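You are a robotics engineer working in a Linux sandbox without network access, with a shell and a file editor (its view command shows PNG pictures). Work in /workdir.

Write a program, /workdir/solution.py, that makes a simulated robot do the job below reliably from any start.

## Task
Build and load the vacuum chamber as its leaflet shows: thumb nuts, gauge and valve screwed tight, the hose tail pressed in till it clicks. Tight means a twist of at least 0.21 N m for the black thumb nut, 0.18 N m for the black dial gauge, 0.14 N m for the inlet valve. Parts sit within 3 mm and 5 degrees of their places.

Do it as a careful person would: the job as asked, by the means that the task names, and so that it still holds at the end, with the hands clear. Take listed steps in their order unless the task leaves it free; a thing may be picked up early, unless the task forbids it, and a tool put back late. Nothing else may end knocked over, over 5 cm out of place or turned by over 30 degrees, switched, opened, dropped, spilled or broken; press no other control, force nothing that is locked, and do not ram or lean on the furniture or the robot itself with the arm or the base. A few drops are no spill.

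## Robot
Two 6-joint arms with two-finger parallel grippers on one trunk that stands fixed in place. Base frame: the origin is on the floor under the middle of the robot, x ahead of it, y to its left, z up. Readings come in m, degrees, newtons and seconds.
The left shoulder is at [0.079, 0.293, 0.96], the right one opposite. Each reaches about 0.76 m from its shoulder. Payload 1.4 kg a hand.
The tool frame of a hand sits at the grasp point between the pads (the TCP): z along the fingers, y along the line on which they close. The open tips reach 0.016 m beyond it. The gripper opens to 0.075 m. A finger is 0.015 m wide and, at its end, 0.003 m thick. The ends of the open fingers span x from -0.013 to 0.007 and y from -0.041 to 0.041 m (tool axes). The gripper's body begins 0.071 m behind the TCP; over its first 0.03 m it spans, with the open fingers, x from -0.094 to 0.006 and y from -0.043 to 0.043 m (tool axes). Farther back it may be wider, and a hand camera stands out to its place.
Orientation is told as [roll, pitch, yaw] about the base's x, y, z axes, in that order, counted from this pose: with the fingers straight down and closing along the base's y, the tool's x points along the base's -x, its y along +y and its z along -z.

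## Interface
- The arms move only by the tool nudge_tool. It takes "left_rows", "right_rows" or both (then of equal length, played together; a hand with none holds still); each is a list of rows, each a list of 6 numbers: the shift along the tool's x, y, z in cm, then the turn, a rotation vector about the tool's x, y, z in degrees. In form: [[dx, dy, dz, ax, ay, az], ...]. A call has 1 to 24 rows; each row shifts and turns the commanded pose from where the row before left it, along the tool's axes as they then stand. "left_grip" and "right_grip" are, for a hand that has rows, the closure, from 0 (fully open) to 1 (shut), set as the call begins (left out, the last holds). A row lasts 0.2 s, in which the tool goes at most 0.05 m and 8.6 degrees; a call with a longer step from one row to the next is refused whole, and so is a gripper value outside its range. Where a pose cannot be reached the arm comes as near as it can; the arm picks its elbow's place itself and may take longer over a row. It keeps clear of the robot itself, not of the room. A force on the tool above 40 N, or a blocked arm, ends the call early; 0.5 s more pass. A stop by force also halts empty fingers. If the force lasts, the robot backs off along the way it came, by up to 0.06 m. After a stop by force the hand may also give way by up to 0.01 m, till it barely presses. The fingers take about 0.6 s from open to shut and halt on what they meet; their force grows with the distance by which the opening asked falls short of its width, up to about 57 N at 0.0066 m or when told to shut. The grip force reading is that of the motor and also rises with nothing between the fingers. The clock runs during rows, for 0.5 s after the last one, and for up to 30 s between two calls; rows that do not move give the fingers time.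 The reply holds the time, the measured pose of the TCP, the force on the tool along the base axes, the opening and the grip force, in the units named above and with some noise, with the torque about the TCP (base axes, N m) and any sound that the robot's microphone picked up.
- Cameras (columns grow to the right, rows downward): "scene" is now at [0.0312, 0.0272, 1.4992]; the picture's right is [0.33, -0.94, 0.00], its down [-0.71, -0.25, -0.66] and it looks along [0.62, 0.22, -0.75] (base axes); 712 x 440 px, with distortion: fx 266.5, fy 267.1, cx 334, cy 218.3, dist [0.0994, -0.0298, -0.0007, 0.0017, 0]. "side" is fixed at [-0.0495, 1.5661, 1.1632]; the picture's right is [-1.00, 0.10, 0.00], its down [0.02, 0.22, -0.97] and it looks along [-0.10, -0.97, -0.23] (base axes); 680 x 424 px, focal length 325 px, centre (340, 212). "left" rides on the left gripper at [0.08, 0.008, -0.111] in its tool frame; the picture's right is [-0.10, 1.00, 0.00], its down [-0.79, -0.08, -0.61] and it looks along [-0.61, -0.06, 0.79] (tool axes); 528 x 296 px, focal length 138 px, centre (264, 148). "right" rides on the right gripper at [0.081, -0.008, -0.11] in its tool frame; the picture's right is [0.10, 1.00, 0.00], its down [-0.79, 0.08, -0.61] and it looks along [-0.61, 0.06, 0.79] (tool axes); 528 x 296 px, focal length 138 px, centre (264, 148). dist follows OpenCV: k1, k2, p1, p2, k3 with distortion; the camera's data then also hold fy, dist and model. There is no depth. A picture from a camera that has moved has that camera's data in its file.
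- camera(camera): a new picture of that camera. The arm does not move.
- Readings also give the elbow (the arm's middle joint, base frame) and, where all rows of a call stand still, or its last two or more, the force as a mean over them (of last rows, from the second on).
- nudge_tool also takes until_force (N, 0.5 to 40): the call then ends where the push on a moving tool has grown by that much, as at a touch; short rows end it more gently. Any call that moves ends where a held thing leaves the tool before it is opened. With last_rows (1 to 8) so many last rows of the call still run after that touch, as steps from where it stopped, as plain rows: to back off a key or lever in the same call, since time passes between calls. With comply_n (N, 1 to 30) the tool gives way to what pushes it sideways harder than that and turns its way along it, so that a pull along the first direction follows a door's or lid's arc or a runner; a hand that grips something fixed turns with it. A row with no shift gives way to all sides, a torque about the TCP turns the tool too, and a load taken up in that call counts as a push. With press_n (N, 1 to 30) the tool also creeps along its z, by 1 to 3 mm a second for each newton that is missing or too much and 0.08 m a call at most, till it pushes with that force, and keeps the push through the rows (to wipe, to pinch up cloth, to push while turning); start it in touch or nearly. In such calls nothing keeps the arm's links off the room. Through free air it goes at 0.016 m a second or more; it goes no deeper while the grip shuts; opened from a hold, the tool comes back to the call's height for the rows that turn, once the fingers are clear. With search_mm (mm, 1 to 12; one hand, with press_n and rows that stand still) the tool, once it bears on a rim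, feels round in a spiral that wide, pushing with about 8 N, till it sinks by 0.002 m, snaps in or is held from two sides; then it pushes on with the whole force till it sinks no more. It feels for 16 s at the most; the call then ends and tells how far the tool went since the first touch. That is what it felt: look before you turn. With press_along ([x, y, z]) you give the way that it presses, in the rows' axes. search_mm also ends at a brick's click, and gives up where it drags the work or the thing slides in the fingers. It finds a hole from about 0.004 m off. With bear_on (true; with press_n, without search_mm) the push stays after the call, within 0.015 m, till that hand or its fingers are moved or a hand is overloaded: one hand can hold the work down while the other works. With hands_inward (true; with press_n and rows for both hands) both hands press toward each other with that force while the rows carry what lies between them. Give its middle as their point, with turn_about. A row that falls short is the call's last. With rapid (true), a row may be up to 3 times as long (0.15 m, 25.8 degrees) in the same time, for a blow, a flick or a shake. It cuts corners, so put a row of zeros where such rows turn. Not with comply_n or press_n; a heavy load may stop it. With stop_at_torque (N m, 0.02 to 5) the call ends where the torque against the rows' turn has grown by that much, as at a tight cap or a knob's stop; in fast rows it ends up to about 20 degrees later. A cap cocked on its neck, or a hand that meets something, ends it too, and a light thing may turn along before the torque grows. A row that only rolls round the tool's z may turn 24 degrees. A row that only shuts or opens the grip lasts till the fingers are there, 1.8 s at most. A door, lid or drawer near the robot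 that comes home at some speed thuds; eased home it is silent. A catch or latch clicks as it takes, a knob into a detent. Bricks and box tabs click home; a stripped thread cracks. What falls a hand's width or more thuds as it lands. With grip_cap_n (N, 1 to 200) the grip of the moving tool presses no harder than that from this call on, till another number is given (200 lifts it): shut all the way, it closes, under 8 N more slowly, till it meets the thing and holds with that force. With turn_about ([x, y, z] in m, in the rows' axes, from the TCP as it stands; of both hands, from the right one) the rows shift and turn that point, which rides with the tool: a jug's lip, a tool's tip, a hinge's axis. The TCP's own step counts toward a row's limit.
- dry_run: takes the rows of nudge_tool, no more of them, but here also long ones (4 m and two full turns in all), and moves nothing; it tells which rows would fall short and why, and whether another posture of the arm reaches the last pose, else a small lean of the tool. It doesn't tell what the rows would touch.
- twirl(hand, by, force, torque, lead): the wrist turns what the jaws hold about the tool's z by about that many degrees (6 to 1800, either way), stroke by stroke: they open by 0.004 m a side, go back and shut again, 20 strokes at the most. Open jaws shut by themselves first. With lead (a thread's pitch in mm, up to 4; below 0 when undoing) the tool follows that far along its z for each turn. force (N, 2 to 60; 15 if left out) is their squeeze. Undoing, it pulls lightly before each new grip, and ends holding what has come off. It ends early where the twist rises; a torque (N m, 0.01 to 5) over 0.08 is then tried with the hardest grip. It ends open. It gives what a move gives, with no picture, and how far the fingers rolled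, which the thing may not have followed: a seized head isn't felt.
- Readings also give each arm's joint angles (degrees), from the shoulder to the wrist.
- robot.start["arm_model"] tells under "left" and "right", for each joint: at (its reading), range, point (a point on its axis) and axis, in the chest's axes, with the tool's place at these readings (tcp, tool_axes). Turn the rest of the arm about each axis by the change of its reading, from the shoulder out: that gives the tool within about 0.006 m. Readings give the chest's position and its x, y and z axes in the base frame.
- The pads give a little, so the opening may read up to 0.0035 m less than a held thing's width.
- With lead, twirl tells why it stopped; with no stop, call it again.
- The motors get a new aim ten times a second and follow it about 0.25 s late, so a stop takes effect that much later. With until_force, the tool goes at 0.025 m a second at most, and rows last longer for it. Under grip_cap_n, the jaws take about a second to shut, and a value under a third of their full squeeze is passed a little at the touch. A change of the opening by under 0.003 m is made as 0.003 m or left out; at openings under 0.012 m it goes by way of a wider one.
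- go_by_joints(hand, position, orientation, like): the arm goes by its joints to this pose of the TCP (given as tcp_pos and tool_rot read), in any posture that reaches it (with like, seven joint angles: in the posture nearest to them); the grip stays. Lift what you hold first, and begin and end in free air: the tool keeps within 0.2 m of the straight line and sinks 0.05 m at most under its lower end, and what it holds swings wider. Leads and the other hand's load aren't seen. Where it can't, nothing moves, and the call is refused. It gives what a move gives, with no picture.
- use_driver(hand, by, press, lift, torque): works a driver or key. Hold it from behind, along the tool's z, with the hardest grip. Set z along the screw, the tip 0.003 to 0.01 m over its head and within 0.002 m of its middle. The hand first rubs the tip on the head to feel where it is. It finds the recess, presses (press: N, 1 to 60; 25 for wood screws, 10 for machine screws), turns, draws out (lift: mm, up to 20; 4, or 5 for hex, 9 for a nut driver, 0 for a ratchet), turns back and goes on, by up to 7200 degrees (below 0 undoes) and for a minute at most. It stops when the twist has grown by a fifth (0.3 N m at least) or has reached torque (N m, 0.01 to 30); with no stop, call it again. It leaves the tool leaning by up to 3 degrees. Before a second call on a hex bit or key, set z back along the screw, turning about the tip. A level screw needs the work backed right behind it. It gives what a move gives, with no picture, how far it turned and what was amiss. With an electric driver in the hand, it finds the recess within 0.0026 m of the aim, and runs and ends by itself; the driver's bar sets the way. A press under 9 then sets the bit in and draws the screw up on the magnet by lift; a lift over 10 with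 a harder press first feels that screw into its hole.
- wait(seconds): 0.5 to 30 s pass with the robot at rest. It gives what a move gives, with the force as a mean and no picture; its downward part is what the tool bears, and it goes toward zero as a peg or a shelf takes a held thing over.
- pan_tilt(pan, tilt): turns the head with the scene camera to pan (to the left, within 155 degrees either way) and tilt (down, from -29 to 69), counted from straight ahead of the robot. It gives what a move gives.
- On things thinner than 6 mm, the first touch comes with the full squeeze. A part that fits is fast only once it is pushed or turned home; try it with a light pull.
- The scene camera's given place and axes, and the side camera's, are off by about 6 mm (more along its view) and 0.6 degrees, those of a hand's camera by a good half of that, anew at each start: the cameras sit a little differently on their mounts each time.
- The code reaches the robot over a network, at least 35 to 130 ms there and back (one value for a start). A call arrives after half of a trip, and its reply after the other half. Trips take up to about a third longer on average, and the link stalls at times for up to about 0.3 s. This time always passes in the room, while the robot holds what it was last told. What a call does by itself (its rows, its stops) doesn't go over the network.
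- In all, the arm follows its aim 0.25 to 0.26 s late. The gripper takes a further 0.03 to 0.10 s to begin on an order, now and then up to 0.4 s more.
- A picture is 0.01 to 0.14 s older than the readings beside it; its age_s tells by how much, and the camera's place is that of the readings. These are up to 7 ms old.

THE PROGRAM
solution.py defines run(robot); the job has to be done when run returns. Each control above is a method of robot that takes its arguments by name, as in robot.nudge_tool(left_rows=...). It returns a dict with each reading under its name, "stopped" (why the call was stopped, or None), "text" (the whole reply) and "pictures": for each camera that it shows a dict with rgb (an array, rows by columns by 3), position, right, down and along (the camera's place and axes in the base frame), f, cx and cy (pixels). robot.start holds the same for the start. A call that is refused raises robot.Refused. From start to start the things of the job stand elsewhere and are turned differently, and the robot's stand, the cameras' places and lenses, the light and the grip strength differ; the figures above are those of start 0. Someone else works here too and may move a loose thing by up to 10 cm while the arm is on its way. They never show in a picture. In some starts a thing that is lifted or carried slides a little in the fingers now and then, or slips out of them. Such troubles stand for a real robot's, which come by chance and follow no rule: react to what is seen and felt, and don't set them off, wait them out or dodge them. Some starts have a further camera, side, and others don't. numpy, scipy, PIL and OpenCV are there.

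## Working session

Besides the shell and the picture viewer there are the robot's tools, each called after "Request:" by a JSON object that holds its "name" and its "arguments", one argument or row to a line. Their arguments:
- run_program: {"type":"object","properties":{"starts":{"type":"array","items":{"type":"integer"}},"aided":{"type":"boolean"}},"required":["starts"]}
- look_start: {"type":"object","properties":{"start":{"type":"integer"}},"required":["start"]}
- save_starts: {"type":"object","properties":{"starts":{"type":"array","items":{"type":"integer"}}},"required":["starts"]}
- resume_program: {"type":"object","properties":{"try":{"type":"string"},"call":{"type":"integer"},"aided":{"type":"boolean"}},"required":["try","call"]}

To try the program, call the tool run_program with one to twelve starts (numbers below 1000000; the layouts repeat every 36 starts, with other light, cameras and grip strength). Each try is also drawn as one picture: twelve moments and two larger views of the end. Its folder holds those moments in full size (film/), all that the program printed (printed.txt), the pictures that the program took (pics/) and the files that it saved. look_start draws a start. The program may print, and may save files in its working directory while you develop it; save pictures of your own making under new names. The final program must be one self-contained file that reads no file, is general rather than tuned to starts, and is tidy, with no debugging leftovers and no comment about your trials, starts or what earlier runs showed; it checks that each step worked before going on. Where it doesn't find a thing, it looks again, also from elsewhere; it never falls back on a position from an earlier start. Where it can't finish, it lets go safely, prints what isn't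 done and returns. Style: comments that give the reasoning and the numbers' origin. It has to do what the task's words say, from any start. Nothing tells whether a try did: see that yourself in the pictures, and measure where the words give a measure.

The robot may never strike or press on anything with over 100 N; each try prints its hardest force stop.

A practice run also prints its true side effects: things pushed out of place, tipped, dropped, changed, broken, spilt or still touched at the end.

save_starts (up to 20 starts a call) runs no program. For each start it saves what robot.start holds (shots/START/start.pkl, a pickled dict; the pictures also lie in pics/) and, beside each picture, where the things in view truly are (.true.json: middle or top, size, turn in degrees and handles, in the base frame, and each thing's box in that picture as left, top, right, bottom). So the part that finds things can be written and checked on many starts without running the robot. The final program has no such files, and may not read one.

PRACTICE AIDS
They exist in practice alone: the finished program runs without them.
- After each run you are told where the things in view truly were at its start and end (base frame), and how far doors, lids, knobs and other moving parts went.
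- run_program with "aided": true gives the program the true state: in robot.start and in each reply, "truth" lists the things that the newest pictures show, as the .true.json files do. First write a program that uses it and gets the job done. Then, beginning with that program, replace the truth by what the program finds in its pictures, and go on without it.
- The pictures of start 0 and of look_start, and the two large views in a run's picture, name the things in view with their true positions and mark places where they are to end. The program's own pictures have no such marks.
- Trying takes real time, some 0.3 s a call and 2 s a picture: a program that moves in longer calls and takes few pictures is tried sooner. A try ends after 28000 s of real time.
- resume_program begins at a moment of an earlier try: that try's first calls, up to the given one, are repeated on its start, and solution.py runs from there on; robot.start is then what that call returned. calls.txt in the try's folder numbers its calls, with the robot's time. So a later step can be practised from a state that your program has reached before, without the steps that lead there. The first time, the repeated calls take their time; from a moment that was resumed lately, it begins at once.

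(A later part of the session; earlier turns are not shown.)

```bash
cd /workdir && cat src/j_grips.py src/k_handling.py
```

```text
# ---------------------------------------------------------------------------
# Grips. The fingers always close level; the hand may lean about that line, which
# lengthens its reach. About 20 degrees suits the slant of the fingertips best.
# ---------------------------------------------------------------------------

PAD = np.array([(x, 0, z) for z in np.arange(-15, 16.1, 0.5) for x in np.arange(-9, 6.1, 0.5)
                if x > -6 - 1.1 * (16 - z)]) * MM
LEANS = np.array([0, 6, 12, 18, 24, 30, 36, 42, 47, 52]) * DEG
BOTH_WAYS = (0, 180)

# kind: [(where on the part, directions of closing, width there, height of the fingertips and of the
#         top of the faces they grip, how much worse this grip is than the best)], in mm and degrees
PINCHES = {
    "base": [(45 * np.array([np.cos(a * DEG), np.sin(a * DEG)]), (a, a + 180), 2.6, 14.5, 25.6, 0)
             for a in range(0, 360, 10)],
    "black gasket": [((54.2, 0), BOTH_WAYS, 11.3, -1.5, 4, 0)],
    "red gasket": [((53.3, 0), BOTH_WAYS, 13, 2, 10, 0)],
    "tube": [((51.4, 0), BOTH_WAYS, 5.2, 88, 110, 0)],
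    "cradle": [((x, 0), (90,), 30, 10, 20, (x / 20) ** 2) for x in (-31, -20, 0, 20, 31)] + [
        ((x, 0), (0,), 2.4, 15.5, 20, 5) for x in (-36.3, 36.3)],
    "blank": [((0, 0), (0,), 20, 58, 80, 0), ((0, 0), (0,), 20, 66, 80, 1)],
    "sinker": [((0, 0), (90,), 30, 3, 12, 0)] + [((0, 0), range(0, 180, 15), 13, 14, 24, 1)],
    "lid": [(at, range(30, 360, 60), 26, 8, 16, 0) for at in PORTS.values()],
    "washer": [((0, 0), (0,), 22, -3.5, 2, 0)],
    "nut": [((0, 0), (0,), 30, 3, 15, 0)],
    "ring": [((0, 0), (0,), 20, -1.5, 3, 0)],
    "valve": [((0, 0), range(0, 360, 20), 19, 31.5, 43.7, 0)],
    "gauge": [((0, 0), (90, 270), 22, 40, 62, 0)],
    "tail": [((0, 0), (0,), 8, 10.5, 30, 0)],
}
SIDE_ROOM = 8 * MM  # between each open finger and the part


class Grip:
    """The tool's pose T in a part's axes, with the pads' touching part centred on `at`."""

    def __init__(self, at, across, lean, width, tip, top, cost=0.0):
        R = hand_axes(across - np.pi / 2, lean)
        pad = PAD @ R.T
        height = tip * MM - pad[:, 2].min()
        touching = pad[pad[:, 2] + height < top * MM].mean(0)
        self.T = pose(R, np.r_[np.array(at) * MM - touching[:2], height])
        self.lean, self.width, self.tip = lean, width * MM, tip * MM
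        self.cost = cost + abs(lean - 20 * DEG) / (30 * DEG)


def grips_for(kind):
    return [Grip(at, across * DEG, lean, *rest) for at, directions, *rest in PINCHES[kind]
            for across in directions for lean in LEANS]


def upright_ways(arm, poses, rise):
    """Joint angles (..., 5, 6) along the straight way up from tool poses."""
    poses = np.repeat(poses[..., None, :, :], 5, -3)
    poses[..., 2, 3] += rise * np.array([0, 0.2, 0.45, 0.7, 1])
    return arm.chain.solve(poses)


def way_costs(space, poses, rise, opening):
    """How poor each tool pose is, with the way up from it: inf if it is unreachable or in something."""
    q = upright_ways(space.arm, poses, rise)
    room = space.arm.room(q).min(-1)
    costs = np.full(room.shape, np.inf)
    able = np.argwhere(room > 1.5 * DEG)
    for first in range(0, len(able), 100):
        some = tuple(able[first:first + 100].T)
        crowding = space.crowding(q[some], opening).max(-1)
        # The wrist's sideways joint is best near its middle: there its small steps move the tip level.
        sideways = (q[some][:, 0, 4] - 90 * DEG) / (35 * DEG)
        costs[some] = np.where(crowding < 12, crowding + 8 * DEG / room[some] + sideways ** 2, np.inf)
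    return costs


class Plan:
    """Which arm takes a part with which grip, and the part's turn about its own axis at each end."""

    def __init__(self, cost, arm=None, grip=None, yaws=None):
        self.cost, self.arm, self.grip, self.yaws = cost, arm, grip, yaws


def best_plan(arms, thing, ends, grips=None):
    """`ends` are (part's pose, the turns allowed there, rise, room beside the fingers, things around)."""
    grips = grips or grips_for(thing.kind)
    best = Plan(np.inf)
    for arm, width in itertools.product(arms, {grip.width for grip in grips}):
        some = [grip for grip in grips if grip.width == width]
        costs, chosen = np.array([grip.cost for grip in some]), []
        for T, yaws, rise, side_room, things in ends:
            live = costs < best.cost
            poses = np.array([T @ flat(yaw=yaw) for yaw in yaws]) @ np.array([grip.T for grip in some])[:, None]
            each = np.full(poses.shape[:2], np.inf)
            each[live] = way_costs(Space(arm, things), poses[live], rise, width + 2 * side_room)
            costs, chosen = costs + each.min(1), chosen + [np.asarray(yaws)[each.argmin(1)]]
        if costs.min() < best.cost:
            best = Plan(costs.min(), arm, some[costs.argmin()], [yaws[costs.argmin()] for yaws in chosen])
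    return best


# ---------------------------------------------------------------------------
# Handling: taking a part, bringing it over its place under both hands' cameras, setting it in.
# ---------------------------------------------------------------------------

SQUEEZE = {"ring": 8, "washer": 40, "cradle": 20, "black gasket": 20, "red gasket": 20, "blank": 25, "nut": 40,
           "sinker": 35, "gauge": 35, "valve": 35, "tube": 45}  # N; the rest take the full grip
LIFT, HOVER = 26 * MM, 13 * MM
HIDDEN = ("washer", "ring", "nut")  # from the side, a finger covers these


def lifted(T, by):
    return shifted(T, by * EZ)


def nearest_turn(T, like, symmetry):
    """T turned about its own axis, as its symmetry allows, to lie as near as it can to `like`."""
    angle = yaw_of(inverse(T) @ like)
    return T @ flat(yaw=angle - (wrapped(angle, 2 * np.pi / symmetry) if symmetry else 0))


class Handling(Cell):
    def fit(self, views, thing, spread, T=None, reaches=(4, 3, 2, 1.5, 1.5), start=None):
        return Fit(views, thing.solids, thing.T if T is None else T, spread, self.hiding(thing), reaches, start)

    def sight(self, view, thing, doubt, turns=(0,), rise=1.2):
        """The best fit of a standing part that may lie up to `doubt` from its place, and turned."""
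        trials, others = [], self.hiding(thing)
        for angle in turns:
            T = flat(*thing.T[:3, 3], angle) @ pose(thing.T[:3, :3])
            outline = Outline(view, thing.solids, T, others)
            if len(outline.at) > 5:
                shift, merit = outline.best_slide(T, doubt)
                trials.append((merit, shifted(T, shift)))
        starts = [T for _, T in sorted(trials, key=lambda trial: -trial[0])[:3]] + [thing.T]
        return max((self.fit([view], thing, (5, 5, rise, rise / 3, rise / 3, 5), T, (3, 3, 2, 1.5, 1.5))
                    for T in starts), key=lambda fit: fit.match)

    def set_pose(self, thing, T):
        """Take over a part's place and yaw, for it and all that is built on it or lies on it."""
        change = flat(*T[:2, 3], 0, yaw_of(T)) @ inverse(flat(*thing.T[:2, 3], 0, yaw_of(thing.T)))
        for other in self.things:
            if other is thing or (other.fitted and thing.kind == "base"):
                other.T = change @ other.T

    def find_again(self, thing, arm, doubt=8 * MM):
        """Look at a standing part from nearby; returns its fitted pose."""
        view, correction = self.look(arm), np.eye(4)
        if thing.on_tray:  # a small part's own outline tells its distance poorly
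            correction = self.anchored(view, [self.one("tray")] + [t for t in self.things if t.on_tray])
        fit = self.sight(view, thing, doubt, rise=0.1 if thing.on_tray else 1.2)
        note("  sight", thing.kind, (fit.T[:3, 3] - thing.T[:3, 3]) * 1000, wrapped(yaw_of(fit.T) - yaw_of(thing.T)) / DEG, fit.match, fit.seen)  #dev
        if fit.match < 0.35:
            raise Failed(f"the {thing.kind} is not where it was")
        self.set_pose(thing, fit.T)
        return inverse(correction) @ fit.T

    def reach_for(self, arm, thing, grip, yaw, rise=LIFT, side_room=SIDE_ROOM):
        """Bring the open fingers round a part."""
        held_at = flat(yaw=yaw) @ grip.T
        way = upright_ways(arm, thing.T @ held_at, rise)
        self.make_room(arm, way)
        arm.set_opening(grip.width + 2 * side_room)
        self.go(arm, way[-1])
        T = self.find_again(thing, arm, 25 * MM if thing.kind in PAINT else 10 * MM)
        frame = inverse(held_at) @ pose(at=held_at[:3, 3])  # level, at the TCP
        arm.move(arm.hover(frame, T @ held_at @ frame, 10 * MM), 0.012)
        T = self.find_again(thing, arm)
        goal = flat(*T[:3, 3], yaw_of(T)) @ held_at @ frame
        arm.trim(frame, goal, 0.8 * MM)
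        arm.sink(np.zeros(3), goal[2, 3])
        note("  at grasp", (arm.tool[:3, 3] - goal[:3, 3]) * 1000, turn_vector(arm.tool @ frame @ inverse(goal)) / DEG)  #dev
        return flat(*T[:3, 3], yaw_of(T)) @ flat(yaw=yaw)

    def close_on(self, arm, thing, grip):
        arm.grip(0, 7, grip_cap_n=SQUEEZE.get(thing.kind, 200))
        note("  opening", arm.opening * 1000, arm.reading("finger_force"))  #dev
        # The pads give by up to 3.5 mm; a curved wall reads 2 mm thicker than it is.
        if not max(grip.width - 4 * MM, 1 * MM) < arm.opening < grip.width + 4 * MM:
            raise Failed(f"the fingers closed to {arm.opening / MM:.1f} mm on the {thing.kind}")

    def take(self, plan, thing):
        arm, grip = plan.arm, plan.grip
        T = self.reach_for(arm, thing, grip, plan.yaws[0])
        before = arm.tool
        self.close_on(arm, thing, grip)
        # The closing fingers centre the part between them.
        in_hand = inverse(before) @ T
        in_hand[1, 3] = inverse(grip.T)[1, 3]
        arm.held, arm.in_hand, arm.as_taken, arm.grasp, thing.on_tray = thing, in_hand, in_hand, grip, False
        arm.rise(LIFT)
        self.check_hold(arm, [self.look(arm)], anew=True)
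        arm.as_taken = arm.in_hand

    def check_hold(self, arm, views, correction=np.eye(4), anew=False):
        """See how the part sits in the fingers. Between the pads it can only slide, and swing about the line of grip."""
        thing, tool = arm.held, correction @ arm.tool
        if arm.opening < max(1 * MM, arm.grasp.width - 5 * MM):
            raise Failed(f"the {thing.kind} has left the fingers")
        pads = inverse(arm.as_taken) @ pose(hand_axes(0, arm.grasp.lean).T, (0, 0, 10 * MM))
        to_part = np.kron(np.eye(2), pads[:3, :3])
        to_part[:3, 3:] = np.cross(pads[:3, 3], pads[:3, :3].T).T
        spread = to_part * np.array([1.0, 0.5, 1.0, 0.7, 2.5 if anew else 5, 0.7]) * np.repeat([MM, DEG], 3)
        fit = self.fit(views, thing, spread @ spread.T, tool @ arm.as_taken, start=tool @ arm.in_hand)
        change = inverse(pads) @ inverse(tool @ arm.as_taken) @ fit.T @ pads  #dev
        note("    held", change[:3, 3] * 1000, turn_vector(change) / DEG, fit.match, fit.seen, arm.opening * 1000)  #dev
        if fit.match < 0.25:
            raise Failed(f"the {thing.kind} is not seen in the fingers")
        # Against the steel lid a single picture is faint: it has to speak clearly for a change.
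        kept = self.fit(views, thing, [0.01] * 6, tool @ arm.in_hand, (1.5,))
        note("      kept", kept.match)  #dev
        if anew or len(views) > 1 or fit.match > kept.match + 0.15:
            arm.in_hand = inverse(tool) @ fit.T

    # ----- the other hand as a second eye

    def watch(self, worker, postures, points):
        """Put the other hand's camera where it sees these points well, across the worker's line of sight."""
        arm, random, count = self.other(worker), np.random.default_rng(0), 6000
        middle = points.mean(0)
        around_z, up, far, aside, lean, roll = random.uniform(
            [-180 * DEG, 10 * DEG, 0.10, -60 * DEG, 20 * DEG, -25 * DEG],
            [180 * DEG, 50 * DEG, 0.32, 60 * DEG, 85 * DEG, 25 * DEG], (count, 6)).T
        poses = np.tile(np.eye(4), (count, 1, 1))
        poses[:, :3, :3] = about(2, around_z + np.pi + aside) @ about(1, -lean) @ about(2, roll) @ FINGERS_DOWN
        poses[:, :3, 3] = (middle + far[:, None] * (about(2, around_z) @ about(1, -up))[..., 0]
                           - poses[:, :3, :3] @ arm.mount[:3, 3])
        q = np.vstack([arm.q, arm.chain.solve(poses)])
        stay = np.arange(len(q)) == 0
        able = arm.room(q) > 3 * DEG
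        q, stay = q[able], stay[able]
        cameras = arm.chain.tool(q) @ arm.mount
        seen = (points - cameras[:, None, :3, 3]) @ cameras[:, :3, :3]
        slopes = seen[..., :2] / np.maximum(seen[..., 2:], 0.01)
        # The picture spans slopes of 1.9 by 1.07; its own fingers fill the half with y over 0.
        inside = (np.abs(slopes[..., 0]) < 1.7) & (slopes[..., 1] > -0.98) & (slopes[..., 1] < -0.08)
        sight, own_sight = (unit(middle - T[..., :3, 3]) for T in (cameras, worker.chain.tool(postures[0]) @ worker.mount))
        merit = inside.mean(1) ** 2 * norm(np.cross(sight, own_sight)) / (norm(seen.mean(1)) + 0.05) * (1 + 0.3 * stay)
        some = np.argsort(-merit)[:500]
        some = some[Space(arm, self.standing(), worker, postures).clearance(q[some], arm.opening) > 0.015][:80]
        tool = worker.chain.tool(postures[0])
        hiding = [(hand_solids(worker.opening, worker.chain.sign), tool)] + [
            (t.solids, t.T) for t in self.standing() if t.kind in ("base", "lid", "gauge", "valve", "blank", "sinker")
            and norm(t.T[:2, 3] - middle[:2]) < 0.25]
        for k in some:
            shown = np.ones(len(points), bool)
            for solids, T in hiding:
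                there, eye = apply(inverse(T), points), apply(inverse(T), cameras[k, :3, 3])
                for solid in solids:
                    shown &= solid.clear or ~solid.hides(there, eye)
            merit[k] *= shown.mean()
        for k in sorted(some, key=lambda k: -merit[k])[:5]:
            try:
                note("  watch", merit[k], stay[k], (cameras[k, :3, 3] - middle) * 1000)  #dev
                return stay[k] or self.go(arm, q[k], may_park=False)
            except Failed:
                continue

    def anchored(self, view, anchors=None):
        """Correct a view's pose so that it shows the chamber, or these things, as known; returns the correction."""
        anchors = anchors or [self.one("base")] + [lid for lid in self.all("lid") if lid.fitted]
        base = anchors[0]
        solids = [solid.moved(inverse(base.T) @ t.T) for t in anchors for solid in t.solids]
        start, others, fits = inverse(view.arm.corrections.get(base.kind, np.eye(4))) @ base.T, self.hiding(*anchors), []
        for reaches in ((5, 4, 3, 2, 1.5, 1.5), (3, 2, 1.5, 1.5)):
            fits.append(Fit([view], solids, base.T, (3, 3, 3, 0.5, 0.5, 0.5), others, reaches, start))
            start = pose(base.T[:3, :3], fits[0].T[:3, 3])  # the shiny rods can hold a fit at a wrong turn
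        fit = max(fits, key=lambda fit: fit.match)
        correction = view.arm.corrections[base.kind] = base.T @ inverse(fit.T) if fit.match > 0.3 else np.eye(4)
        note("    anchor", view.arm.side, (fit.T[:3, 3] - base.T[:3, 3]) * 1000, turn_vector(fit.T @ inverse(base.T)) / DEG, fit.match, fit.seen)  #dev
        view.T = correction @ view.T
        return correction

    def sight_seat(self, arm, seat, views):
        """See how the held part and its seat lie; returns the seat's mouth as the arm reads it."""
        thing, target, base = arm.held, seat.target, self.one("base")
        correction = [self.anchored(view) for view in views][0]
        if target is not base:
            others = self.hiding(target, *[t for t in (base, self.one("lid")) if target.kind in ("rod", "port")])
            fit = Fit(views, target.solids, seat.expected, np.array([1, 1, 0.5, 0.3, 0.3, 1]) * len(views) / 2, others,
                      (2.5, 2, 1.5, 1.5))
            note("    target", (fit.T[:3, 3] - seat.expected[:3, 3]) * 1000, fit.match, fit.seen)  #dev
            target.T = fit.T if fit.match > 0.3 and fit.seen > 0.6 else target.T
        self.check_hold(arm, views, correction)
        mouth = inverse(correction) @ lifted(target.T @ seat.at, seat.entry)
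        return nearest_turn(mouth, arm.tool @ arm.in_hand, thing.symmetry if seat.lever else 0)

    def eyes_on(self, arm):
        return [self.look(a) for a in (arm, self.other(arm))[:1 if arm.held.kind in HIDDEN else 2]]

    def line_up(self, arm, seat):
        """Bring the held part to a few millimetres over its seat's mouth, and return that."""
        sunk = False
        for _ in range(6):
            mouth = self.sight_seat(arm, seat, self.eyes_on(arm))
            miss = arm.landing_miss(arm.in_hand, mouth)
            above = (arm.tool @ arm.in_hand)[2, 3] - mouth[2, 3]
            landed = arm.chain.tool(arm.swung(arm.q, arm.in_hand[:3, 3], mouth[2, 3])) @ arm.in_hand
            askew = tilt_of(inverse(mouth) @ landed)
            note("    miss", miss[:2] * 1000, miss[2] / DEG, "askew", askew / DEG, "above", above * 1000)  #dev
            if norm(miss[:2]) > 6 * MM or abs(miss[2]) > 3 * DEG or askew > 2.5 * DEG or above < 0.5 * MM:
                arm.move(arm.hover(arm.in_hand, mouth, HOVER), 0.004)
            elif sunk and norm(miss * [1, 1, seat.lever]) < 2 * MM:
                break
            arm.trim(arm.in_hand, mouth, 0.7 * MM, seat.lever)
            arm.sink(arm.in_hand[:3, 3], mouth[2, 3] + 4.5 * MM)
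            sunk = True
        return mouth

    # ----- setting in and letting go

    def feel_in(self, arm, seat, mouth, pecks=16):
        """Sink the part into the mouth. While it stands on the rim, peck where the hole most likely is.

        The hole is sought among guesses (x, y, z, yaw). The cameras place it to about 0.4 mm, now and then to 1;
        a single camera is less sure along its line of sight, and there the rim's height tells how far off it was.
        """
        point, depth = arm.in_hand[:3, 3], min(7 * MM, seat.entry - seat.drop)
        random, scale, count = np.random.default_rng(0), np.array([1, 1, seat.lever]), 900
        sight = unit(mouth[:3, 3] - (arm.tool @ arm.mount)[:3, 3]) * (2.0 if arm.held.kind in HIDDEN else 0.5)
        guesses = (random.normal(size=(count, 4)) * random.choice([0.4, 0.4, 1.0], (count, 1))
                   + np.outer(random.normal(size=count), np.r_[sight, 0])) * MM
        holes, rims = guesses[:, [0, 1, 3]] * [1, 1, 0.6 * (seat.lever > 0)], []
        odds, near = np.ones(count), np.exp(-cdist(holes, holes, "sqeuclidean") / (2 * seat.play ** 2))
        arm.trim(arm.in_hand, mouth, max(0.3 * MM, seat.play / 3), seat.lever)
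        arm.sink(point, mouth[2, 3] - 5 * MM, 0)
        for _ in range(pecks):
            for _ in range(3):
                under = mouth[2, 3] - (arm.tool @ arm.in_hand)[2, 3]
                rim = np.median(rims) if rims else 0.3 * MM
                if under < rim - (0.7 * MM if rims else 2 * MM):  # it has not come down that far
                    arm.friction[1, 0] += 0.3 * DEG
                elif under < rim + 1 * MM or under > 0.65 * depth:
                    break
                arm.sink(point, mouth[2, 3] - depth - 2 * MM, 0)
            under = mouth[2, 3] - (arm.tool @ arm.in_hand)[2, 3]
            at = -arm.landing_miss(arm.in_hand, mouth) * scale
            note("    under", under * 1000, "at", at * 1000, ((arm.tool @ arm.in_hand) - mouth)[:2, 3] * 1000)  #dev
            if under > 0.65 * depth:
                return True
            rims.append(under)
            odds *= 1 - 0.8 * np.exp(-(norm(holes - at) / seat.play) ** 4)
            # The wrist and the pads give by about 0.4 mm under a peck.
            level = np.exp(-0.5 * ((np.median(rims[:3]) - 0.3 * MM + guesses[:, 2]) / (0.5 * MM)) ** 2) + 1e-3
            step = holes[np.argmax(near @ (odds * level))] - at
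            arm.jog(arm.in_hand, step / np.maximum(scale, 1e-6), seat.lever, 0.2 * MM, mouth[2, 3] - under - 4.5 * MM)
        return False

    def set_in(self, arm, seat):
        for _ in range(3):
            mouth = self.line_up(arm, seat)
            checkpoint(self, "lined up " + arm.held.kind)  #dev
            if seat.drop >= seat.entry:
                arm.trim(arm.in_hand, mouth, 0.3 * MM)
                arm.sink(arm.in_hand[:3, 3], mouth[2, 3])
                break
            if self.feel_in(arm, seat, mouth):
                break
            arm.move(arm.hover(arm.in_hand, mouth, HOVER), 0.004)
        else:
            raise Failed(f"the {arm.held.kind} does not go into its seat")
        goal = lifted(mouth, -seat.entry)
        if seat.entry - seat.drop > 4 * MM:
            down = None if seat.drop else np.r_[-2 * EZ, 0, 0, 0]
            arm.move(lifted(goal, seat.drop) @ inverse(arm.in_hand), 0.003, push=down, at=arm.in_hand[:3, 3])
            note("    down", ((arm.tool @ arm.in_hand)[:3, 3] - goal[:3, 3]) * 1000, turn_vector(arm.tool @ arm.in_hand @ inverse(goal)) / DEG)  #dev
        return goal

    def let_go(self, arm, T, rise, side_room):
        thing, width = arm.held, arm.grasp.width
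        arm.rest()
        arm.grip(width + 2 * side_room, 4)
        thing.T, arm.held = T, None
        arm.rise(rise)

    def on_table(self, thing, T=None):
        """The end of a plan at which a part stands now, or would stand at T."""
        around_it = self.standing() if T is None else self.standing([thing]) + [Thing(thing.kind, T)]
        return thing.T if T is None else T, thing.yaws(), LIFT, SIDE_ROOM, around_it

    def in_seat(self, thing, seat):
        return (lifted(seat.target.T @ seat.at, seat.drop), seat.yaws(thing), seat.rise - seat.drop, seat.side_room,
                self.standing([thing]))

    def fetch(self, plan, thing, seat):
        place = seat.target.T @ seat.at
        arm = plan.arm
        note("PLAN", thing.kind, arm.side, plan.cost, plan.grip.lean / DEG, np.array(plan.yaws) / DEG)  #dev
        self.take(plan, thing)
        checkpoint(self, "took " + thing.kind)  #dev
        mouth = lifted(place @ flat(yaw=plan.yaws[1]), seat.entry)
        way = upright_ways(arm, mouth @ inverse(arm.in_hand), seat.rise - seat.entry)
        self.make_room(arm, way)
        self.go(arm, way[-1], 0.02)
        if thing.kind not in HIDDEN:
            self.watch(arm, way, apply(mouth, thing.corners[::max(len(thing.corners) // 12, 1)] * [1, 1, 0.3]))
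        mouth = self.sight_seat(arm, seat, [self.look(arm)])
        arm.move(arm.hover(arm.in_hand, mouth, HOVER), 0.006)
        checkpoint(self, "over " + thing.kind)  #dev
        return arm

    def put_in(self, arm, thing, seat):
        goal = self.set_in(arm, seat)
        T = nearest_turn(seat.target.T @ seat.at, arm.tool @ arm.in_hand, thing.symmetry if seat.lever else 0)
        self.let_go(arm, T, max(seat.rise - seat.drop, 0.03), seat.side_room)
        views = [self.look(arm), self.look(self.other(arm))]
        for view in views:
            self.anchored(view)
        fit = self.fit(views, thing, (3, 3, 3, 3, 3, 3))
        note("  SITS", thing.kind, (fit.T[:3, 3] - T[:3, 3]) * 1000, turn_vector(fit.T @ inverse(T)) / DEG, fit.match, fit.seen)  #dev
        thing.fitted = True
        checkpoint(self, "done " + thing.kind)  #dev


class Seat:
    """Where a part goes: `at` in the target's axes. Heights over that, in mm: `entry`, where it first meets
    what guides it; `rise`, from where it comes straight down; `drop`, where it is let go."""

    def __init__(self, target, at, entry, rise, play, lever=0, drop=0, side_room=4):
        self.target, self.expected, self.at = target, target.T, pose(at=np.array(at) * MM)
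        self.entry, self.rise, self.play, self.lever, self.drop, self.side_room = (
            np.array([entry, rise, play, lever, drop, side_room]) * MM)

    def yaws(self, thing):
        return thing.yaws() if self.lever else np.arange(0, 360, 10) * DEG
```

```bash
cd /workdir && cat src/l_arranging.py src/m_screwing.py src/n_job.py; cat build.py dev/tail.py
```

```text
# ---------------------------------------------------------------------------
# Arranging the table. The arms can circle a screw only within about 0.52 m of their
# shoulders, so the base is drawn near first, and parts in its way are set aside.
# ---------------------------------------------------------------------------

BASE_RADIUS = 88 * MM
BOTHER = {"nut": 1.0, "cradle": 1.0, "sinker": 1.0, "tube": 3.0}  # of setting a part aside; the rest stay put


def segment_distance(points, start, ends):
    """The least level distance of any of the points from each way from `start` to one of `ends`."""
    ways, points = (ends - start)[:, None, :2], (points - start)[:, :2]
    share = np.clip(np.sum(points * ways, -1) / (np.sum(ways * ways, -1) + 1e-12), 0, 1)
    return norm(points - share[..., None] * ways).min(1)


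def reach_to(arm, points):
    return norm(points[..., :2] - arm.chain.root[:2])


def cheapest(places, costs, apart):
    """Costs and places, the cheapest first, no two nearer than `apart`."""
    costs = costs.copy()
    while costs.min() < np.inf:
        place = places[costs.argmin()]
        yield costs.min(), place
        costs[norm(places - place) < apart] = np.inf


class Arranging(Handling):
    def free_spots(self, thing, arms, reserved):
        """Places on the table for a part, roomy and handy for these arms, best first."""
        size = norm(thing.corners[:, :2]).max()
        spots = grid(np.arange(self.front + size + 0.01, 0.68, 0.01), np.arange(-0.3, self.left_end - size, 0.01), TABLE)
        room = np.min([t.shadow_distance(spots) - 0.2 * t.bounds[1][2]
                       for t in self.standing([thing]) + reserved], 0) - size
        cost = (0.02 / np.clip(room, 1e-6, 0.05)) ** 2 + norm(spots - thing.T[:3, 3]) / 0.25
        cost += np.max([(np.abs(reach_to(arm, spots) - 0.38) / 0.17) ** 3 for arm in arms], 0)
        return (flat(*spot) for _, spot in cheapest(spots, np.where(room > 6 * MM, cost, np.inf), 0.04))

    def put_down(self, arm, T):
        way = upright_ways(arm, T @ inverse(arm.in_hand), LIFT)
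        self.make_room(arm, way)
        self.go(arm, way[-1], 0.02)
        arm.move(arm.hover(arm.in_hand, T, 10 * MM))
        arm.sink(arm.in_hand[:3, 3], T[2, 3] + 3 * MM)
        arm.sink(arm.in_hand[:3, 3], T[2, 3] - 4 * MM, 0)
        there = arm.tool @ arm.in_hand
        self.let_go(arm, flat(*there[:2, 3], T[2, 3], yaw_of(there)), LIFT + 10 * MM, SIDE_ROOM)

    def set_aside(self, thing, reserved=(), onward=()):
        """Move a loose part to a free place, from where it is easy to take on to the `onward` end."""
        here, moves = self.on_table(thing), []
        arm = best_plan(self.arms, thing, [here]).arm
        if not arm:
            raise Failed(f"neither hand can take the {thing.kind}")
        arms = [arm] + [best_plan(self.arms, thing, [end]).arm or arm for end in onward]
        for spot in itertools.islice(self.free_spots(thing, arms, list(reserved)), 6):
            for yaw in np.arange(0, 360 / (thing.symmetry or 360), 30) * DEG:
                there = self.on_table(thing, spot @ flat(yaw=yaw))
                plan = best_plan([arm], thing, [here, there])
                if plan.arm:
                    moves.append((plan.cost + best_plan(self.arms, thing, [there, *onward]).cost, plan, there[0]))
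            cost, plan, T = min(moves, key=lambda move: move[0], default=(np.inf, None, None))
            if cost < np.inf:
                note("ASIDE", thing.kind, arm.side, plan.cost, plan.grip.lean / DEG, fmt(thing.T), fmt(T))  #dev
                self.take(plan, thing)
                return self.put_down(arm, T @ flat(yaw=plan.yaws[1]))
        raise Failed(f"no free place for the {thing.kind}")

    def gap_to_base(self, thing, sites):
        """How near the base comes to a thing on its way to each site."""
        return segment_distance(apply(thing.T, thing.corners), self.one("base").T[:3, 3], sites) - BASE_RADIUS

    def sites(self):
        """Places for the base with their costs, the cheapest first."""
        base = self.one("base")
        start = base.T[:3, 3]
        sites = np.vstack([start, grid(np.arange(self.front + 0.095, 0.6, 0.01), np.arange(-0.02, 0.22, 0.01), TABLE)])
        rods = sites[:, None] - start + apply(base.T, np.insert(RODS, 2, 0, axis=1) * MM)
        left, right = (reach_to(arm, rods) for arm in self.arms)
        # One arm has to circle each rod; the right one has to reach the middle with the tray's parts.
        cost = (np.maximum(np.minimum(left, right).max(1) - 0.47, 0) / 0.035) ** 2
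        cost += (np.maximum(right.mean(1) - 0.53, 0) / 0.045) ** 2
        drag = 1 + norm(sites - start) / 0.15
        for thing in self.standing([base]):
            gap = self.gap_to_base(thing, sites)
            drag[gap < min(12 * MM, gap[0] - 1 * MM)] += BOTHER.get(thing.kind, np.inf)
        return cheapest(sites, cost + np.r_[0, drag[1:]], 0.025)

    def clear_way(self, site):
        """Set aside what lies in the base's way, and what would be hard to take once the chamber stands at the site."""
        base = self.one("base")
        reserved = [Thing("base", shifted(base.T, share * (site - base.T[:3, 3]))) for share in (0.25, 0.5, 0.75, 1)]
        chamber = Thing("chamber", flat(*site), [Round(80, (0, ROD_TOP))])
        for thing in sorted((t for t in self.things if t.kind in BOTHER), key=lambda t: t.T[0, 3]):
            gap = self.gap_to_base(thing, np.array([base.T[:3, 3], site]))
            now, then = (best_plan(self.arms, thing, [(*self.on_table(thing)[:4], around_it)]).cost
                         for around_it in (self.standing(), self.standing([base]) + [reserved[-1], chamber]))
            if gap[1] < min(12 * MM, gap[0] - 1 * MM) or then > now + 3:
                self.persist(thing, lambda: self.set_aside(thing, reserved))

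    def drag_base(self, site):
        """Slide the base by the wall of its spigot; it is too heavy to lift, and moves at about 15 N."""
        base, side_room, rise = self.one("base"), 5 * MM, 40 * MM
        way = site - base.T[:3, 3]
        goal, grips = shifted(base.T, way), grips_for("base")
        for grip in grips:  # a pull that misses the middle twists the grip
            grip.cost += norm(np.cross(unit(way), base.T[:3, :3] @ grip.T[:3, 3] * [1, 1, 0])) / 0.025
        plan = best_plan(self.arms, base, [(base.T, [0], rise, side_room, self.standing()),
                                           (goal, [0], rise, side_room, self.standing([base]) + [Thing("base", goal)])], grips)
        if not plan.arm:
            raise Failed("no way to draw the base near")
        note("DRAG", plan.arm.side, plan.cost, plan.grip.lean / DEG, way * 1000, base.T[:3, :3] @ plan.grip.T[:3, 3] * 1000)  #dev
        self.reach_for(plan.arm, base, plan.grip, 0, rise, side_room)
        self.close_on(plan.arm, base, plan.grip)
        try:
            self.pull(plan.arm, base, site - base.T[:3, 3])
        finally:
            plan.arm.rest(3)
            plan.arm.grip(plan.grip.width + 2 * side_room)
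            plan.arm.rise(rise)
        self.find_again(base, plan.arm)

    def pull(self, arm, thing, way):
        """Go `way` in short stretches; the force is raised while the hand lags, and eased while it leads."""
        start, in_hand = arm.tool, inverse(arm.tool) @ thing.T
        middle, count = apply(in_hand, 20 * MM * EZ), int(norm(way) / 0.015) + 1
        last, push = np.zeros(6), np.r_[13 * unit(way), 0, 0, 0]
        for k in range(count):
            here, there = (shifted(start, way * share / count) for share in (k, k + 1))
            arm.follow(arm.timed(arm.line(there, here), 0.004), push=[last, push], at=middle)
            self.set_pose(thing, arm.tool @ in_hand)
            lag, twist = apply(there, middle) - apply(arm.tool, middle), turn_vector(there @ inverse(arm.tool))[2]
            note("    pull", push, lag * 1000, twist / DEG, arm.opening * 1000)  #dev
            last, push = push, push + np.r_[250 * lag[:2], 0, 0, 0, 5 * twist]
            if norm(push[:2]) > 28 or arm.opening < 1 * MM:
                raise Failed(f"the {thing.kind} does not follow the hand")

    def measure_base(self):
        """Fit the base anew from both hands: all that follows is measured against it."""
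        base, views = self.one("base"), []
        for arm in self.arms:
            out = unit((base.T[:3, 3] - arm.chain.root) * [1, 1, 0])
            axes = hand_axes(np.arctan2(out[1], out[0]), 35 * DEG)
            q = arm.chain.solve(pose(axes, base.T[:3, 3] - 0.07 * out + 0.21 * EZ))
            if arm.room(q) > 2 * DEG:
                self.make_room(arm, q[None])
                self.go(arm, q)
                views.append(self.look(arm))
        fit = self.fit(views, base, (6, 6, 1, 0.3, 0.3, 3), reaches=(5, 4, 3, 2, 1.5, 1.5))
        note("BASE", fmt(base.T), fmt(fit.T), fit.match)  #dev
        if fit.match < 0.35:
            raise Failed("the base is not where it was")
        self.set_pose(base, fit.T)


# ---------------------------------------------------------------------------
# Screwing. With the fingers upright the arms hardly reach the lid, so the hand stays
# leaned and circles the screw's axis, stroke by stroke.
# ---------------------------------------------------------------------------

TURNS = np.arange(-270, 271, 5) * DEG  # of the hand about a screw, counted from facing away from the shoulder


class Thread:
    """How a kind of part is screwed: the twist that makes it tight (N m), pitch and way from where the thread
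    takes it to its seat (mm), its pinch, the opening to swing back with (mm), the squeeze to turn with (N),
    and the turn after which its faces repeat (degrees; 0 for round)."""

    def __init__(self, tight, pitch, way, pinch, opening, squeeze, faces=0):
        self.tight, self.pinch, self.squeeze, self.faces = tight, pinch, squeeze, faces * DEG
        self.pitch, self.way, self.opening = pitch * MM, way * MM, opening * MM


THREADS = {"nut": Thread(0.21, 1.25, 7.3, (30, 4, 15), 46, 12),
           "valve": Thread(0.14, 1.3, 5, (19, 32, 43.7), 36, 14),
           "gauge": Thread(0.18, 1.3, 5, (22, 36, 52), 74, 20, 90)}
BEAR_DOWN = [np.r_[-1.5 * EZ, 0, 0, 0]] * 2


class Crank:
    """One arm's grip on an upright screw, and the range of turns that it can hold it at."""

    def __init__(self, arm, at, grip, space, opening):
        self.arm, self.grip, self.at, self.lead = arm, grip, at.copy(), np.zeros(3)
        out = at[:2] - arm.chain.root[:2]
        angles = np.arctan2(out[1], out[0]) + TURNS - yaw_of(grip.T @ pose(FINGERS_DOWN))
        q = np.stack([self.joints(angles), self.joints(angles, LIFT * EZ)])
        able = arm.room(q).min(0) > 5 * DEG
        able[able] = space.clearance(q[0, able], opening) > 2 * MM
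        runs = [list(run) for good, run in itertools.groupby(range(len(angles)), lambda k: able[k]) if good]
        run = max(runs, key=lambda run: len(run) - 0.01 * abs(TURNS[run].mean()), default=[0])
        self.low, self.high = angles[run[0]], angles[run[-1]]
        self.span = self.high - self.low

    def joints(self, angles, shift=0.0):
        poses = np.tile(np.eye(4), (len(angles), 1, 1))
        poses[:, :3, :3], poses[:, :3, 3] = about(2, np.asarray(angles)), self.at + shift
        return self.arm.chain.solve(poses @ self.grip.T)

    @property
    def angle(self):
        middle = (self.low + self.high) / 2
        return middle + wrapped(yaw_of(self.arm.tool @ inverse(self.grip.T)) - middle)

    @property
    def point(self):
        return inverse(self.grip.T)[:3, 3]

    @property
    def off_axis(self):
        return apply(self.arm.tool, self.point) - self.at

    def swing(self, to, shift, step=7.5 * DEG, **options):
        """Circle the axis to an angle, `step` a row, and end `shift` from it."""
        count = int(abs(to - self.angle) / step) + 3
        speed = np.minimum(np.minimum(np.arange(count) + 1, count - np.arange(count)), 2.0)
        share = np.cumsum(speed) / speed.sum()
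        path = self.joints(self.angle + share * (to - self.angle), self.off_axis + np.outer(share, shift - self.off_axis))
        if np.isnan(path).any():
            raise Failed(f"out of the {self.arm.side} arm's reach")
        self.arm.follow(path, at=self.point, **options)

    def swing_back(self, to):
        """With open fingers. Each swing ends off the axis by much the same, so the next one is led by that."""
        self.swing(to, self.lead, wait=2)
        self.lead = np.clip(self.lead - 0.6 * self.off_axis, -5 * MM, 5 * MM)


class Screwing(Arranging):
    def best_crank(self, thing):
        thread, things = THREADS[thing.kind], self.standing([thing])
        cranks = [Crank(arm, thing.T[:3, 3], Grip((0, 0), 90 * DEG, lean, *thread.pinch), Space(arm, things), thread.opening)
                  for arm in self.arms for lean in LEANS[1:]]
        crank = max(cranks, key=lambda crank: min(crank.span, 200 * DEG) - abs(crank.grip.lean - 20 * DEG))
        if crank.span < max(thread.faces, 25 * DEG):
            raise Failed(f"neither hand can turn the {thing.kind}")
        return crank

    def start_angle(self, crank, thing):
        """The farthest back that the fingers can take a screw."""
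        faces = THREADS[thing.kind].faces
        return crank.high - ((crank.high - yaw_of(thing.T)) % faces if faces else 0)

    def take_up(self, thing):
        """Bring the open fingers of the better hand round a screw."""
        crank, thread = self.best_crank(thing), THREADS[thing.kind]
        arm, angles = crank.arm, np.linspace(crank.low, crank.high, 7)
        note("CRANK", thing.kind, arm.side, crank.span / DEG, crank.grip.lean / DEG)  #dev
        self.make_room(arm, np.vstack([crank.joints(angles), crank.joints(angles, LIFT * EZ)]))
        arm.set_opening(thread.opening)
        self.go(arm, crank.joints([self.start_angle(crank, thing)], LIFT * EZ)[0])
        view = self.look(arm)
        correction = self.anchored(view)
        fit = self.fit([view], thing, (0.5, 0.5, 2, 0.5, 0.5, 5))
        note("  screw", (fit.T[:3, 3] - thing.T[:3, 3]) * 1000, turn_vector(fit.T @ inverse(thing.T)) / DEG, fit.match, fit.seen)  #dev
        if fit.match < 0.25:
            raise Failed(f"the {thing.kind} is not on its thread")
        thing.T = flat(*thing.T[:3, 3], yaw_of(fit.T))
        crank.at = apply(inverse(correction), thing.T[:3, 3])
        crank.swing(self.start_angle(crank, thing), np.zeros(3))
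        return crank

    def leave(self, crank, thing):
        crank.arm.rest()
        crank.arm.grip(THREADS[thing.kind].opening)
        crank.arm.rise(LIFT)

    def turn_by(self, crank, thing, angle, squeeze=None, **options):
        """Turn a screw in, after closing on it with `squeeze`; returns the twist read at the end."""
        start, sink = crank.angle, THREADS[thing.kind].pitch * angle / (2 * np.pi)
        sink = min(sink, thing.T[2, 3] - thing.seat_height)
        if squeeze:
            crank.arm.set_opening(0)
            options.update(wait=6, grip_cap_n=squeeze)
        try:
            crank.swing(start - angle, crank.off_axis * [1, 1, 0] - sink * EZ, push=BEAR_DOWN, **options)
        finally:
            thing.T = lifted(thing.T, -sink) @ flat(yaw=crank.angle - start)
            crank.at[2] -= sink
        if crank.arm.opening < crank.grip.width - 5 * MM:
            raise Failed(f"the fingers are not on the {thing.kind}")
        return crank.arm.reading("moment")[2]

    def wind_back(self, crank, thing):
        crank.arm.rest()
        crank.arm.set_opening(THREADS[thing.kind].opening)
        crank.swing_back(self.start_angle(crank, thing))


# ---------------------------------------------------------------------------
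# The job, in the leaflet's order.
# ---------------------------------------------------------------------------

class Job(Screwing):
    def rod(self, at):
        return Thing("rod", self.one("base").T @ pose(at=np.r_[at, ROD_TOP] * MM))

    def port(self, kind):
        return Thing("port", self.one("lid").T @ pose(at=np.r_[PORTS[kind], 16] * MM))

    def loose(self, kind):
        return next(thing for thing in self.all(kind) if not thing.fitted)

    def seats(self):
        """Each part's kind and seat. A seat is made when its turn has come, on what has been built by then."""
        base = self.one("base")
        yield "black gasket", Seat(base, (0, 0, FLOOR), entry=13.6, rise=160, play=2, drop=15.5)
        yield "cradle", Seat(base, (0, 0, FLOOR), entry=8, rise=40, play=1, lever=35)
        cradle = self.one("cradle")
        for x in sorted(POCKETS, key=lambda x: -reach_to(self.arms[1], apply(cradle.T, x * MM * EX))):
            yield "blank", Seat(cradle, (x, 0, 4), entry=16, rise=100, play=0.55, lever=10)
        yield "sinker", Seat(base, (0, 0, 90.8), entry=6, rise=30, play=1, lever=30)
        yield "tube", Seat(base, (0, 0, 16.8), entry=9.5, rise=155, play=2.2)
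        yield "red gasket", Seat(self.one("tube"), (0, 0, 104), entry=6, rise=50, play=1)
        yield "lid", Seat(base, (0, 0, 131), entry=29, rise=45, play=0.5, lever=74)
        for at in RODS:
            yield "washer", Seat(self.rod(at), (0, 0, -23), entry=23, rise=45, play=0.45, drop=4.5)
        for at in RODS:
            yield "nut", Seat(self.rod(at), (0, 0, -21), entry=21, rise=45, play=0.45, drop=11)
        for kind in PORTS:
            yield "ring", Seat(self.port(kind), (0, 0, -1.3), entry=3.3, rise=30, play=1, drop=3.3)
        for kind in ("valve", "gauge"):
            yield kind, Seat(self.port(kind), (0, 0, 1.7), entry=12, rise=35, play=0.5, drop=6)
        yield "tail", Seat(self.one("valve"), (0, 0, 43.7), entry=12, rise=35, play=0.5, drop=5)

    def persist(self, thing, action, attempts=4):
        """Do something with a part; after a mishap, put things right and try again."""
        for left in reversed(range(attempts)):
            try:
                return action()
            except Failed as failure:
                note("FAILED", failure)  #dev
                if not left:
                    raise
                self.recover(thing)

    def recover(self, thing):
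        for arm in self.arms:
            if arm.held and arm.opening > max(1 * MM, arm.grasp.width - 5 * MM):
                arm.rest()
                arm.rise(0.04)
                return self.put_down(arm, nearest_turn(next(self.free_spots(thing, [arm], [])), arm.tool @ arm.in_hand, 0))
            arm.held = None
            arm.rest()
            arm.grip(max(arm.opening + 8 * MM, 20 * MM))
        self.locate(thing)

    def loading_cost(self, site):
        """How tight it would be between the rods, for the cradle and the blanks, with the base at a site."""
        trial, cost = copy.copy(self), 0
        trial.things = [Thing("base", pose(self.one("base").T[:3, :3], site))]
        for kind, seat in itertools.islice(trial.seats(), 1, 5):
            part = Thing(kind, seat.target.T @ seat.at)
            arm = min(self.arms, key=lambda arm: reach_to(arm, self.one(kind).T[:3, 3]))
            cost += min(best_plan([arm], part, [trial.in_seat(part, seat)]).cost, 8)
            trial.things.append(part)
        return cost / 2

    def bring_base_near(self):
        base = self.one("base")
        site = min(itertools.islice(self.sites(), 12), key=lambda site: site[0] + self.loading_cost(site[1]))[1]
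        note("SITE", site)  #dev
        for _ in range(3):
            self.clear_way(site)
            if norm(site - base.T[:3, 3]) > 15 * MM:
                self.drag_base(site)
        self.measure_base()

    def install(self, thing, seat):
        plan = best_plan(self.arms, thing, [self.on_table(thing), self.in_seat(thing, seat)])
        if not plan.arm or plan.grip.cost > 4:
            self.set_aside(thing, onward=[self.in_seat(thing, seat)])
            plan = best_plan(self.arms, thing, [self.on_table(thing), self.in_seat(thing, seat)])
        if not plan.arm:
            raise Failed(f"no way to bring the {thing.kind} to its place")
        self.put_in(self.fetch(plan, thing, seat), thing, seat)
"""python build.py [final | dev] [extra.py] [--state file.pkl]"""
import sys, glob, re, base64, zlib
args=sys.argv[1:]; final='final' in args
text=''.join(open(f).read() for f in sorted(glob.glob('/workdir/src/*.py')))
if final:
    text=''.join(l for l in text.splitlines(True) if not l.rstrip().endswith('#dev'))
else:
    text+='\n'+open('/workdir/dev/tail.py').read()
    if '--state' in args:
        text+='\nSTATE=%r\n'%base64.b64encode(zlib.compress(open(args[args.index('--state')+1],'rb').read()))
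    for a in args:
        if a.endswith('.py'): text+='\n'+open(a).read()
compile(text,'solution.py','exec'); open('/workdir/solution.py','w').write(text); print(len(text.splitlines()),'lines')
import pickle, time, traceback, base64, zlib, io
np.set_printoptions(precision=2,suppress=True,linewidth=200)
LOG=[]; NOTES=[]; STATE=None; CALLS=[0]; T0=time.time()
def _slim(r):
    r={k:v for k,v in r.items() if k not in('arm_model',) and not (k=='text' and len(LOG)==0)}
    if r.get('pictures'): r['pictures']={c:{k:v for k,v in p.items() if k!='rgb'} for c,p in r['pictures'].items()}
    return r
def _call(self,name,**arguments):
    if not LOG: LOG.append(dict(name='start',n=CALLS[0],args={},reply=_slim(self.robot.start)))
    try: reply=getattr(self.robot,name)(**arguments)
    except self.robot.Refused as refusal:
        CALLS[0]+=1; note('REFUSED',name,str(refusal)[:200]); raise Failed(f"{name} was refused: {refusal}") from None
    CALLS[0]+=1; LOG.append(dict(name=name,n=CALLS[0],args=arguments,reply=_slim(reply),wall=time.time()-T0))
    extra=[l for l in reply.get('text','').split('\n') if l and not l.startswith(('clock','left_','right_','chest','head','left joints','right joints'))]
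    if extra and name!='camera': note('   ~',' | '.join(extra)[:400])
    self.readings.update(reply); return reply
Link.call=_call
def note(*a):
    NOTES.append(f'{CALLS[0]:4d} '+' '.join(f'{x:.2f}' if isinstance(x,float) else str(x) for x in a))
    with open('notes.txt','a') as f: f.write(NOTES[-1]+'\n')
def save_log(): pickle.dump(LOG,open('log.pkl','wb'))
def guarded(f):
    def run(robot):
        try: f(robot)
        except Exception: note(traceback.format_exc()); print(traceback.format_exc()[-700:])
        finally: note('wall',time.time()-T0,'cpu',time.process_time()); save_log()
    return run
ARM_DEFAULTS={"grasp":None,"corrections":{}}
def dump(cell):
    d={k:v for k,v in cell.__dict__.items() if k not in('link','arms','things','survey_views') and isinstance(v,(int,float,str,list,dict,tuple,np.ndarray,type(None)))}
    ix=lambda t: None if t is None else cell.things.index(t)
    return dict(cell=d,n=CALLS[0],readings=_slim(cell.link.readings),things=[{k:v for k,v in t.__dict__.items() if k not in('solids','body','corners','bounds','symmetry')} for t in cell.things],
        arms=[{**{k:v for k,v in a.__dict__.items() if k not in('link','chain','as_read','held','grasp')},'root':a.chain.root,'held':ix(a.held),'grasp':getattr(a,'grasp',None) and a.grasp.__dict__} for a in cell.arms])
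def checkpoint(cell,label=''):
    pickle.dump(dump(cell),open(f'state_{CALLS[0]}.pkl','wb')); note('CHECKPOINT',label,'wall',round(time.time()-T0),'clock',cell.link.readings.get('clock')); save_log()
def undump(cls,robot,d):
    cell=cls.__new__(cls); cell.__dict__.update(d['cell']); cell.link=Link(robot); cell.link.readings={**d['readings'],**cell.link.readings}; CALLS[0]=d['n']; cell.things=[]; cell.arms=[]
    for t in d['things']: cell.things.append(Thing(t['kind'],t['T'])); cell.things[-1].__dict__.update(t)
    for a in d['arms']:
        a=dict(a); arm=Arm.__new__(Arm); arm.link=cell.link; arm.chain=Chain(a['side']); arm.as_read=Chain(a['side']); arm.chain.root=a.pop('root'); arm.__dict__.update(copy.deepcopy(ARM_DEFAULTS)); arm.__dict__.update(a)
        arm.held=None if a['held'] is None else cell.things[a['held']]
        if a['grasp']: arm.grasp=Grip.__new__(Grip); arm.grasp.__dict__.update(a['grasp'])
        cell.arms.append(arm)
    return cell
def restore(cls,robot):
    return undump(cls,robot,pickle.loads(zlib.decompress(base64.b64decode(STATE)))) if STATE else None
def fmt(T): return f'{np.round(T[:3,3]*1000,1)} yaw {yaw_of(T)/DEG:.1f} tilt {tilt_of(T)/DEG:.1f}'
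```

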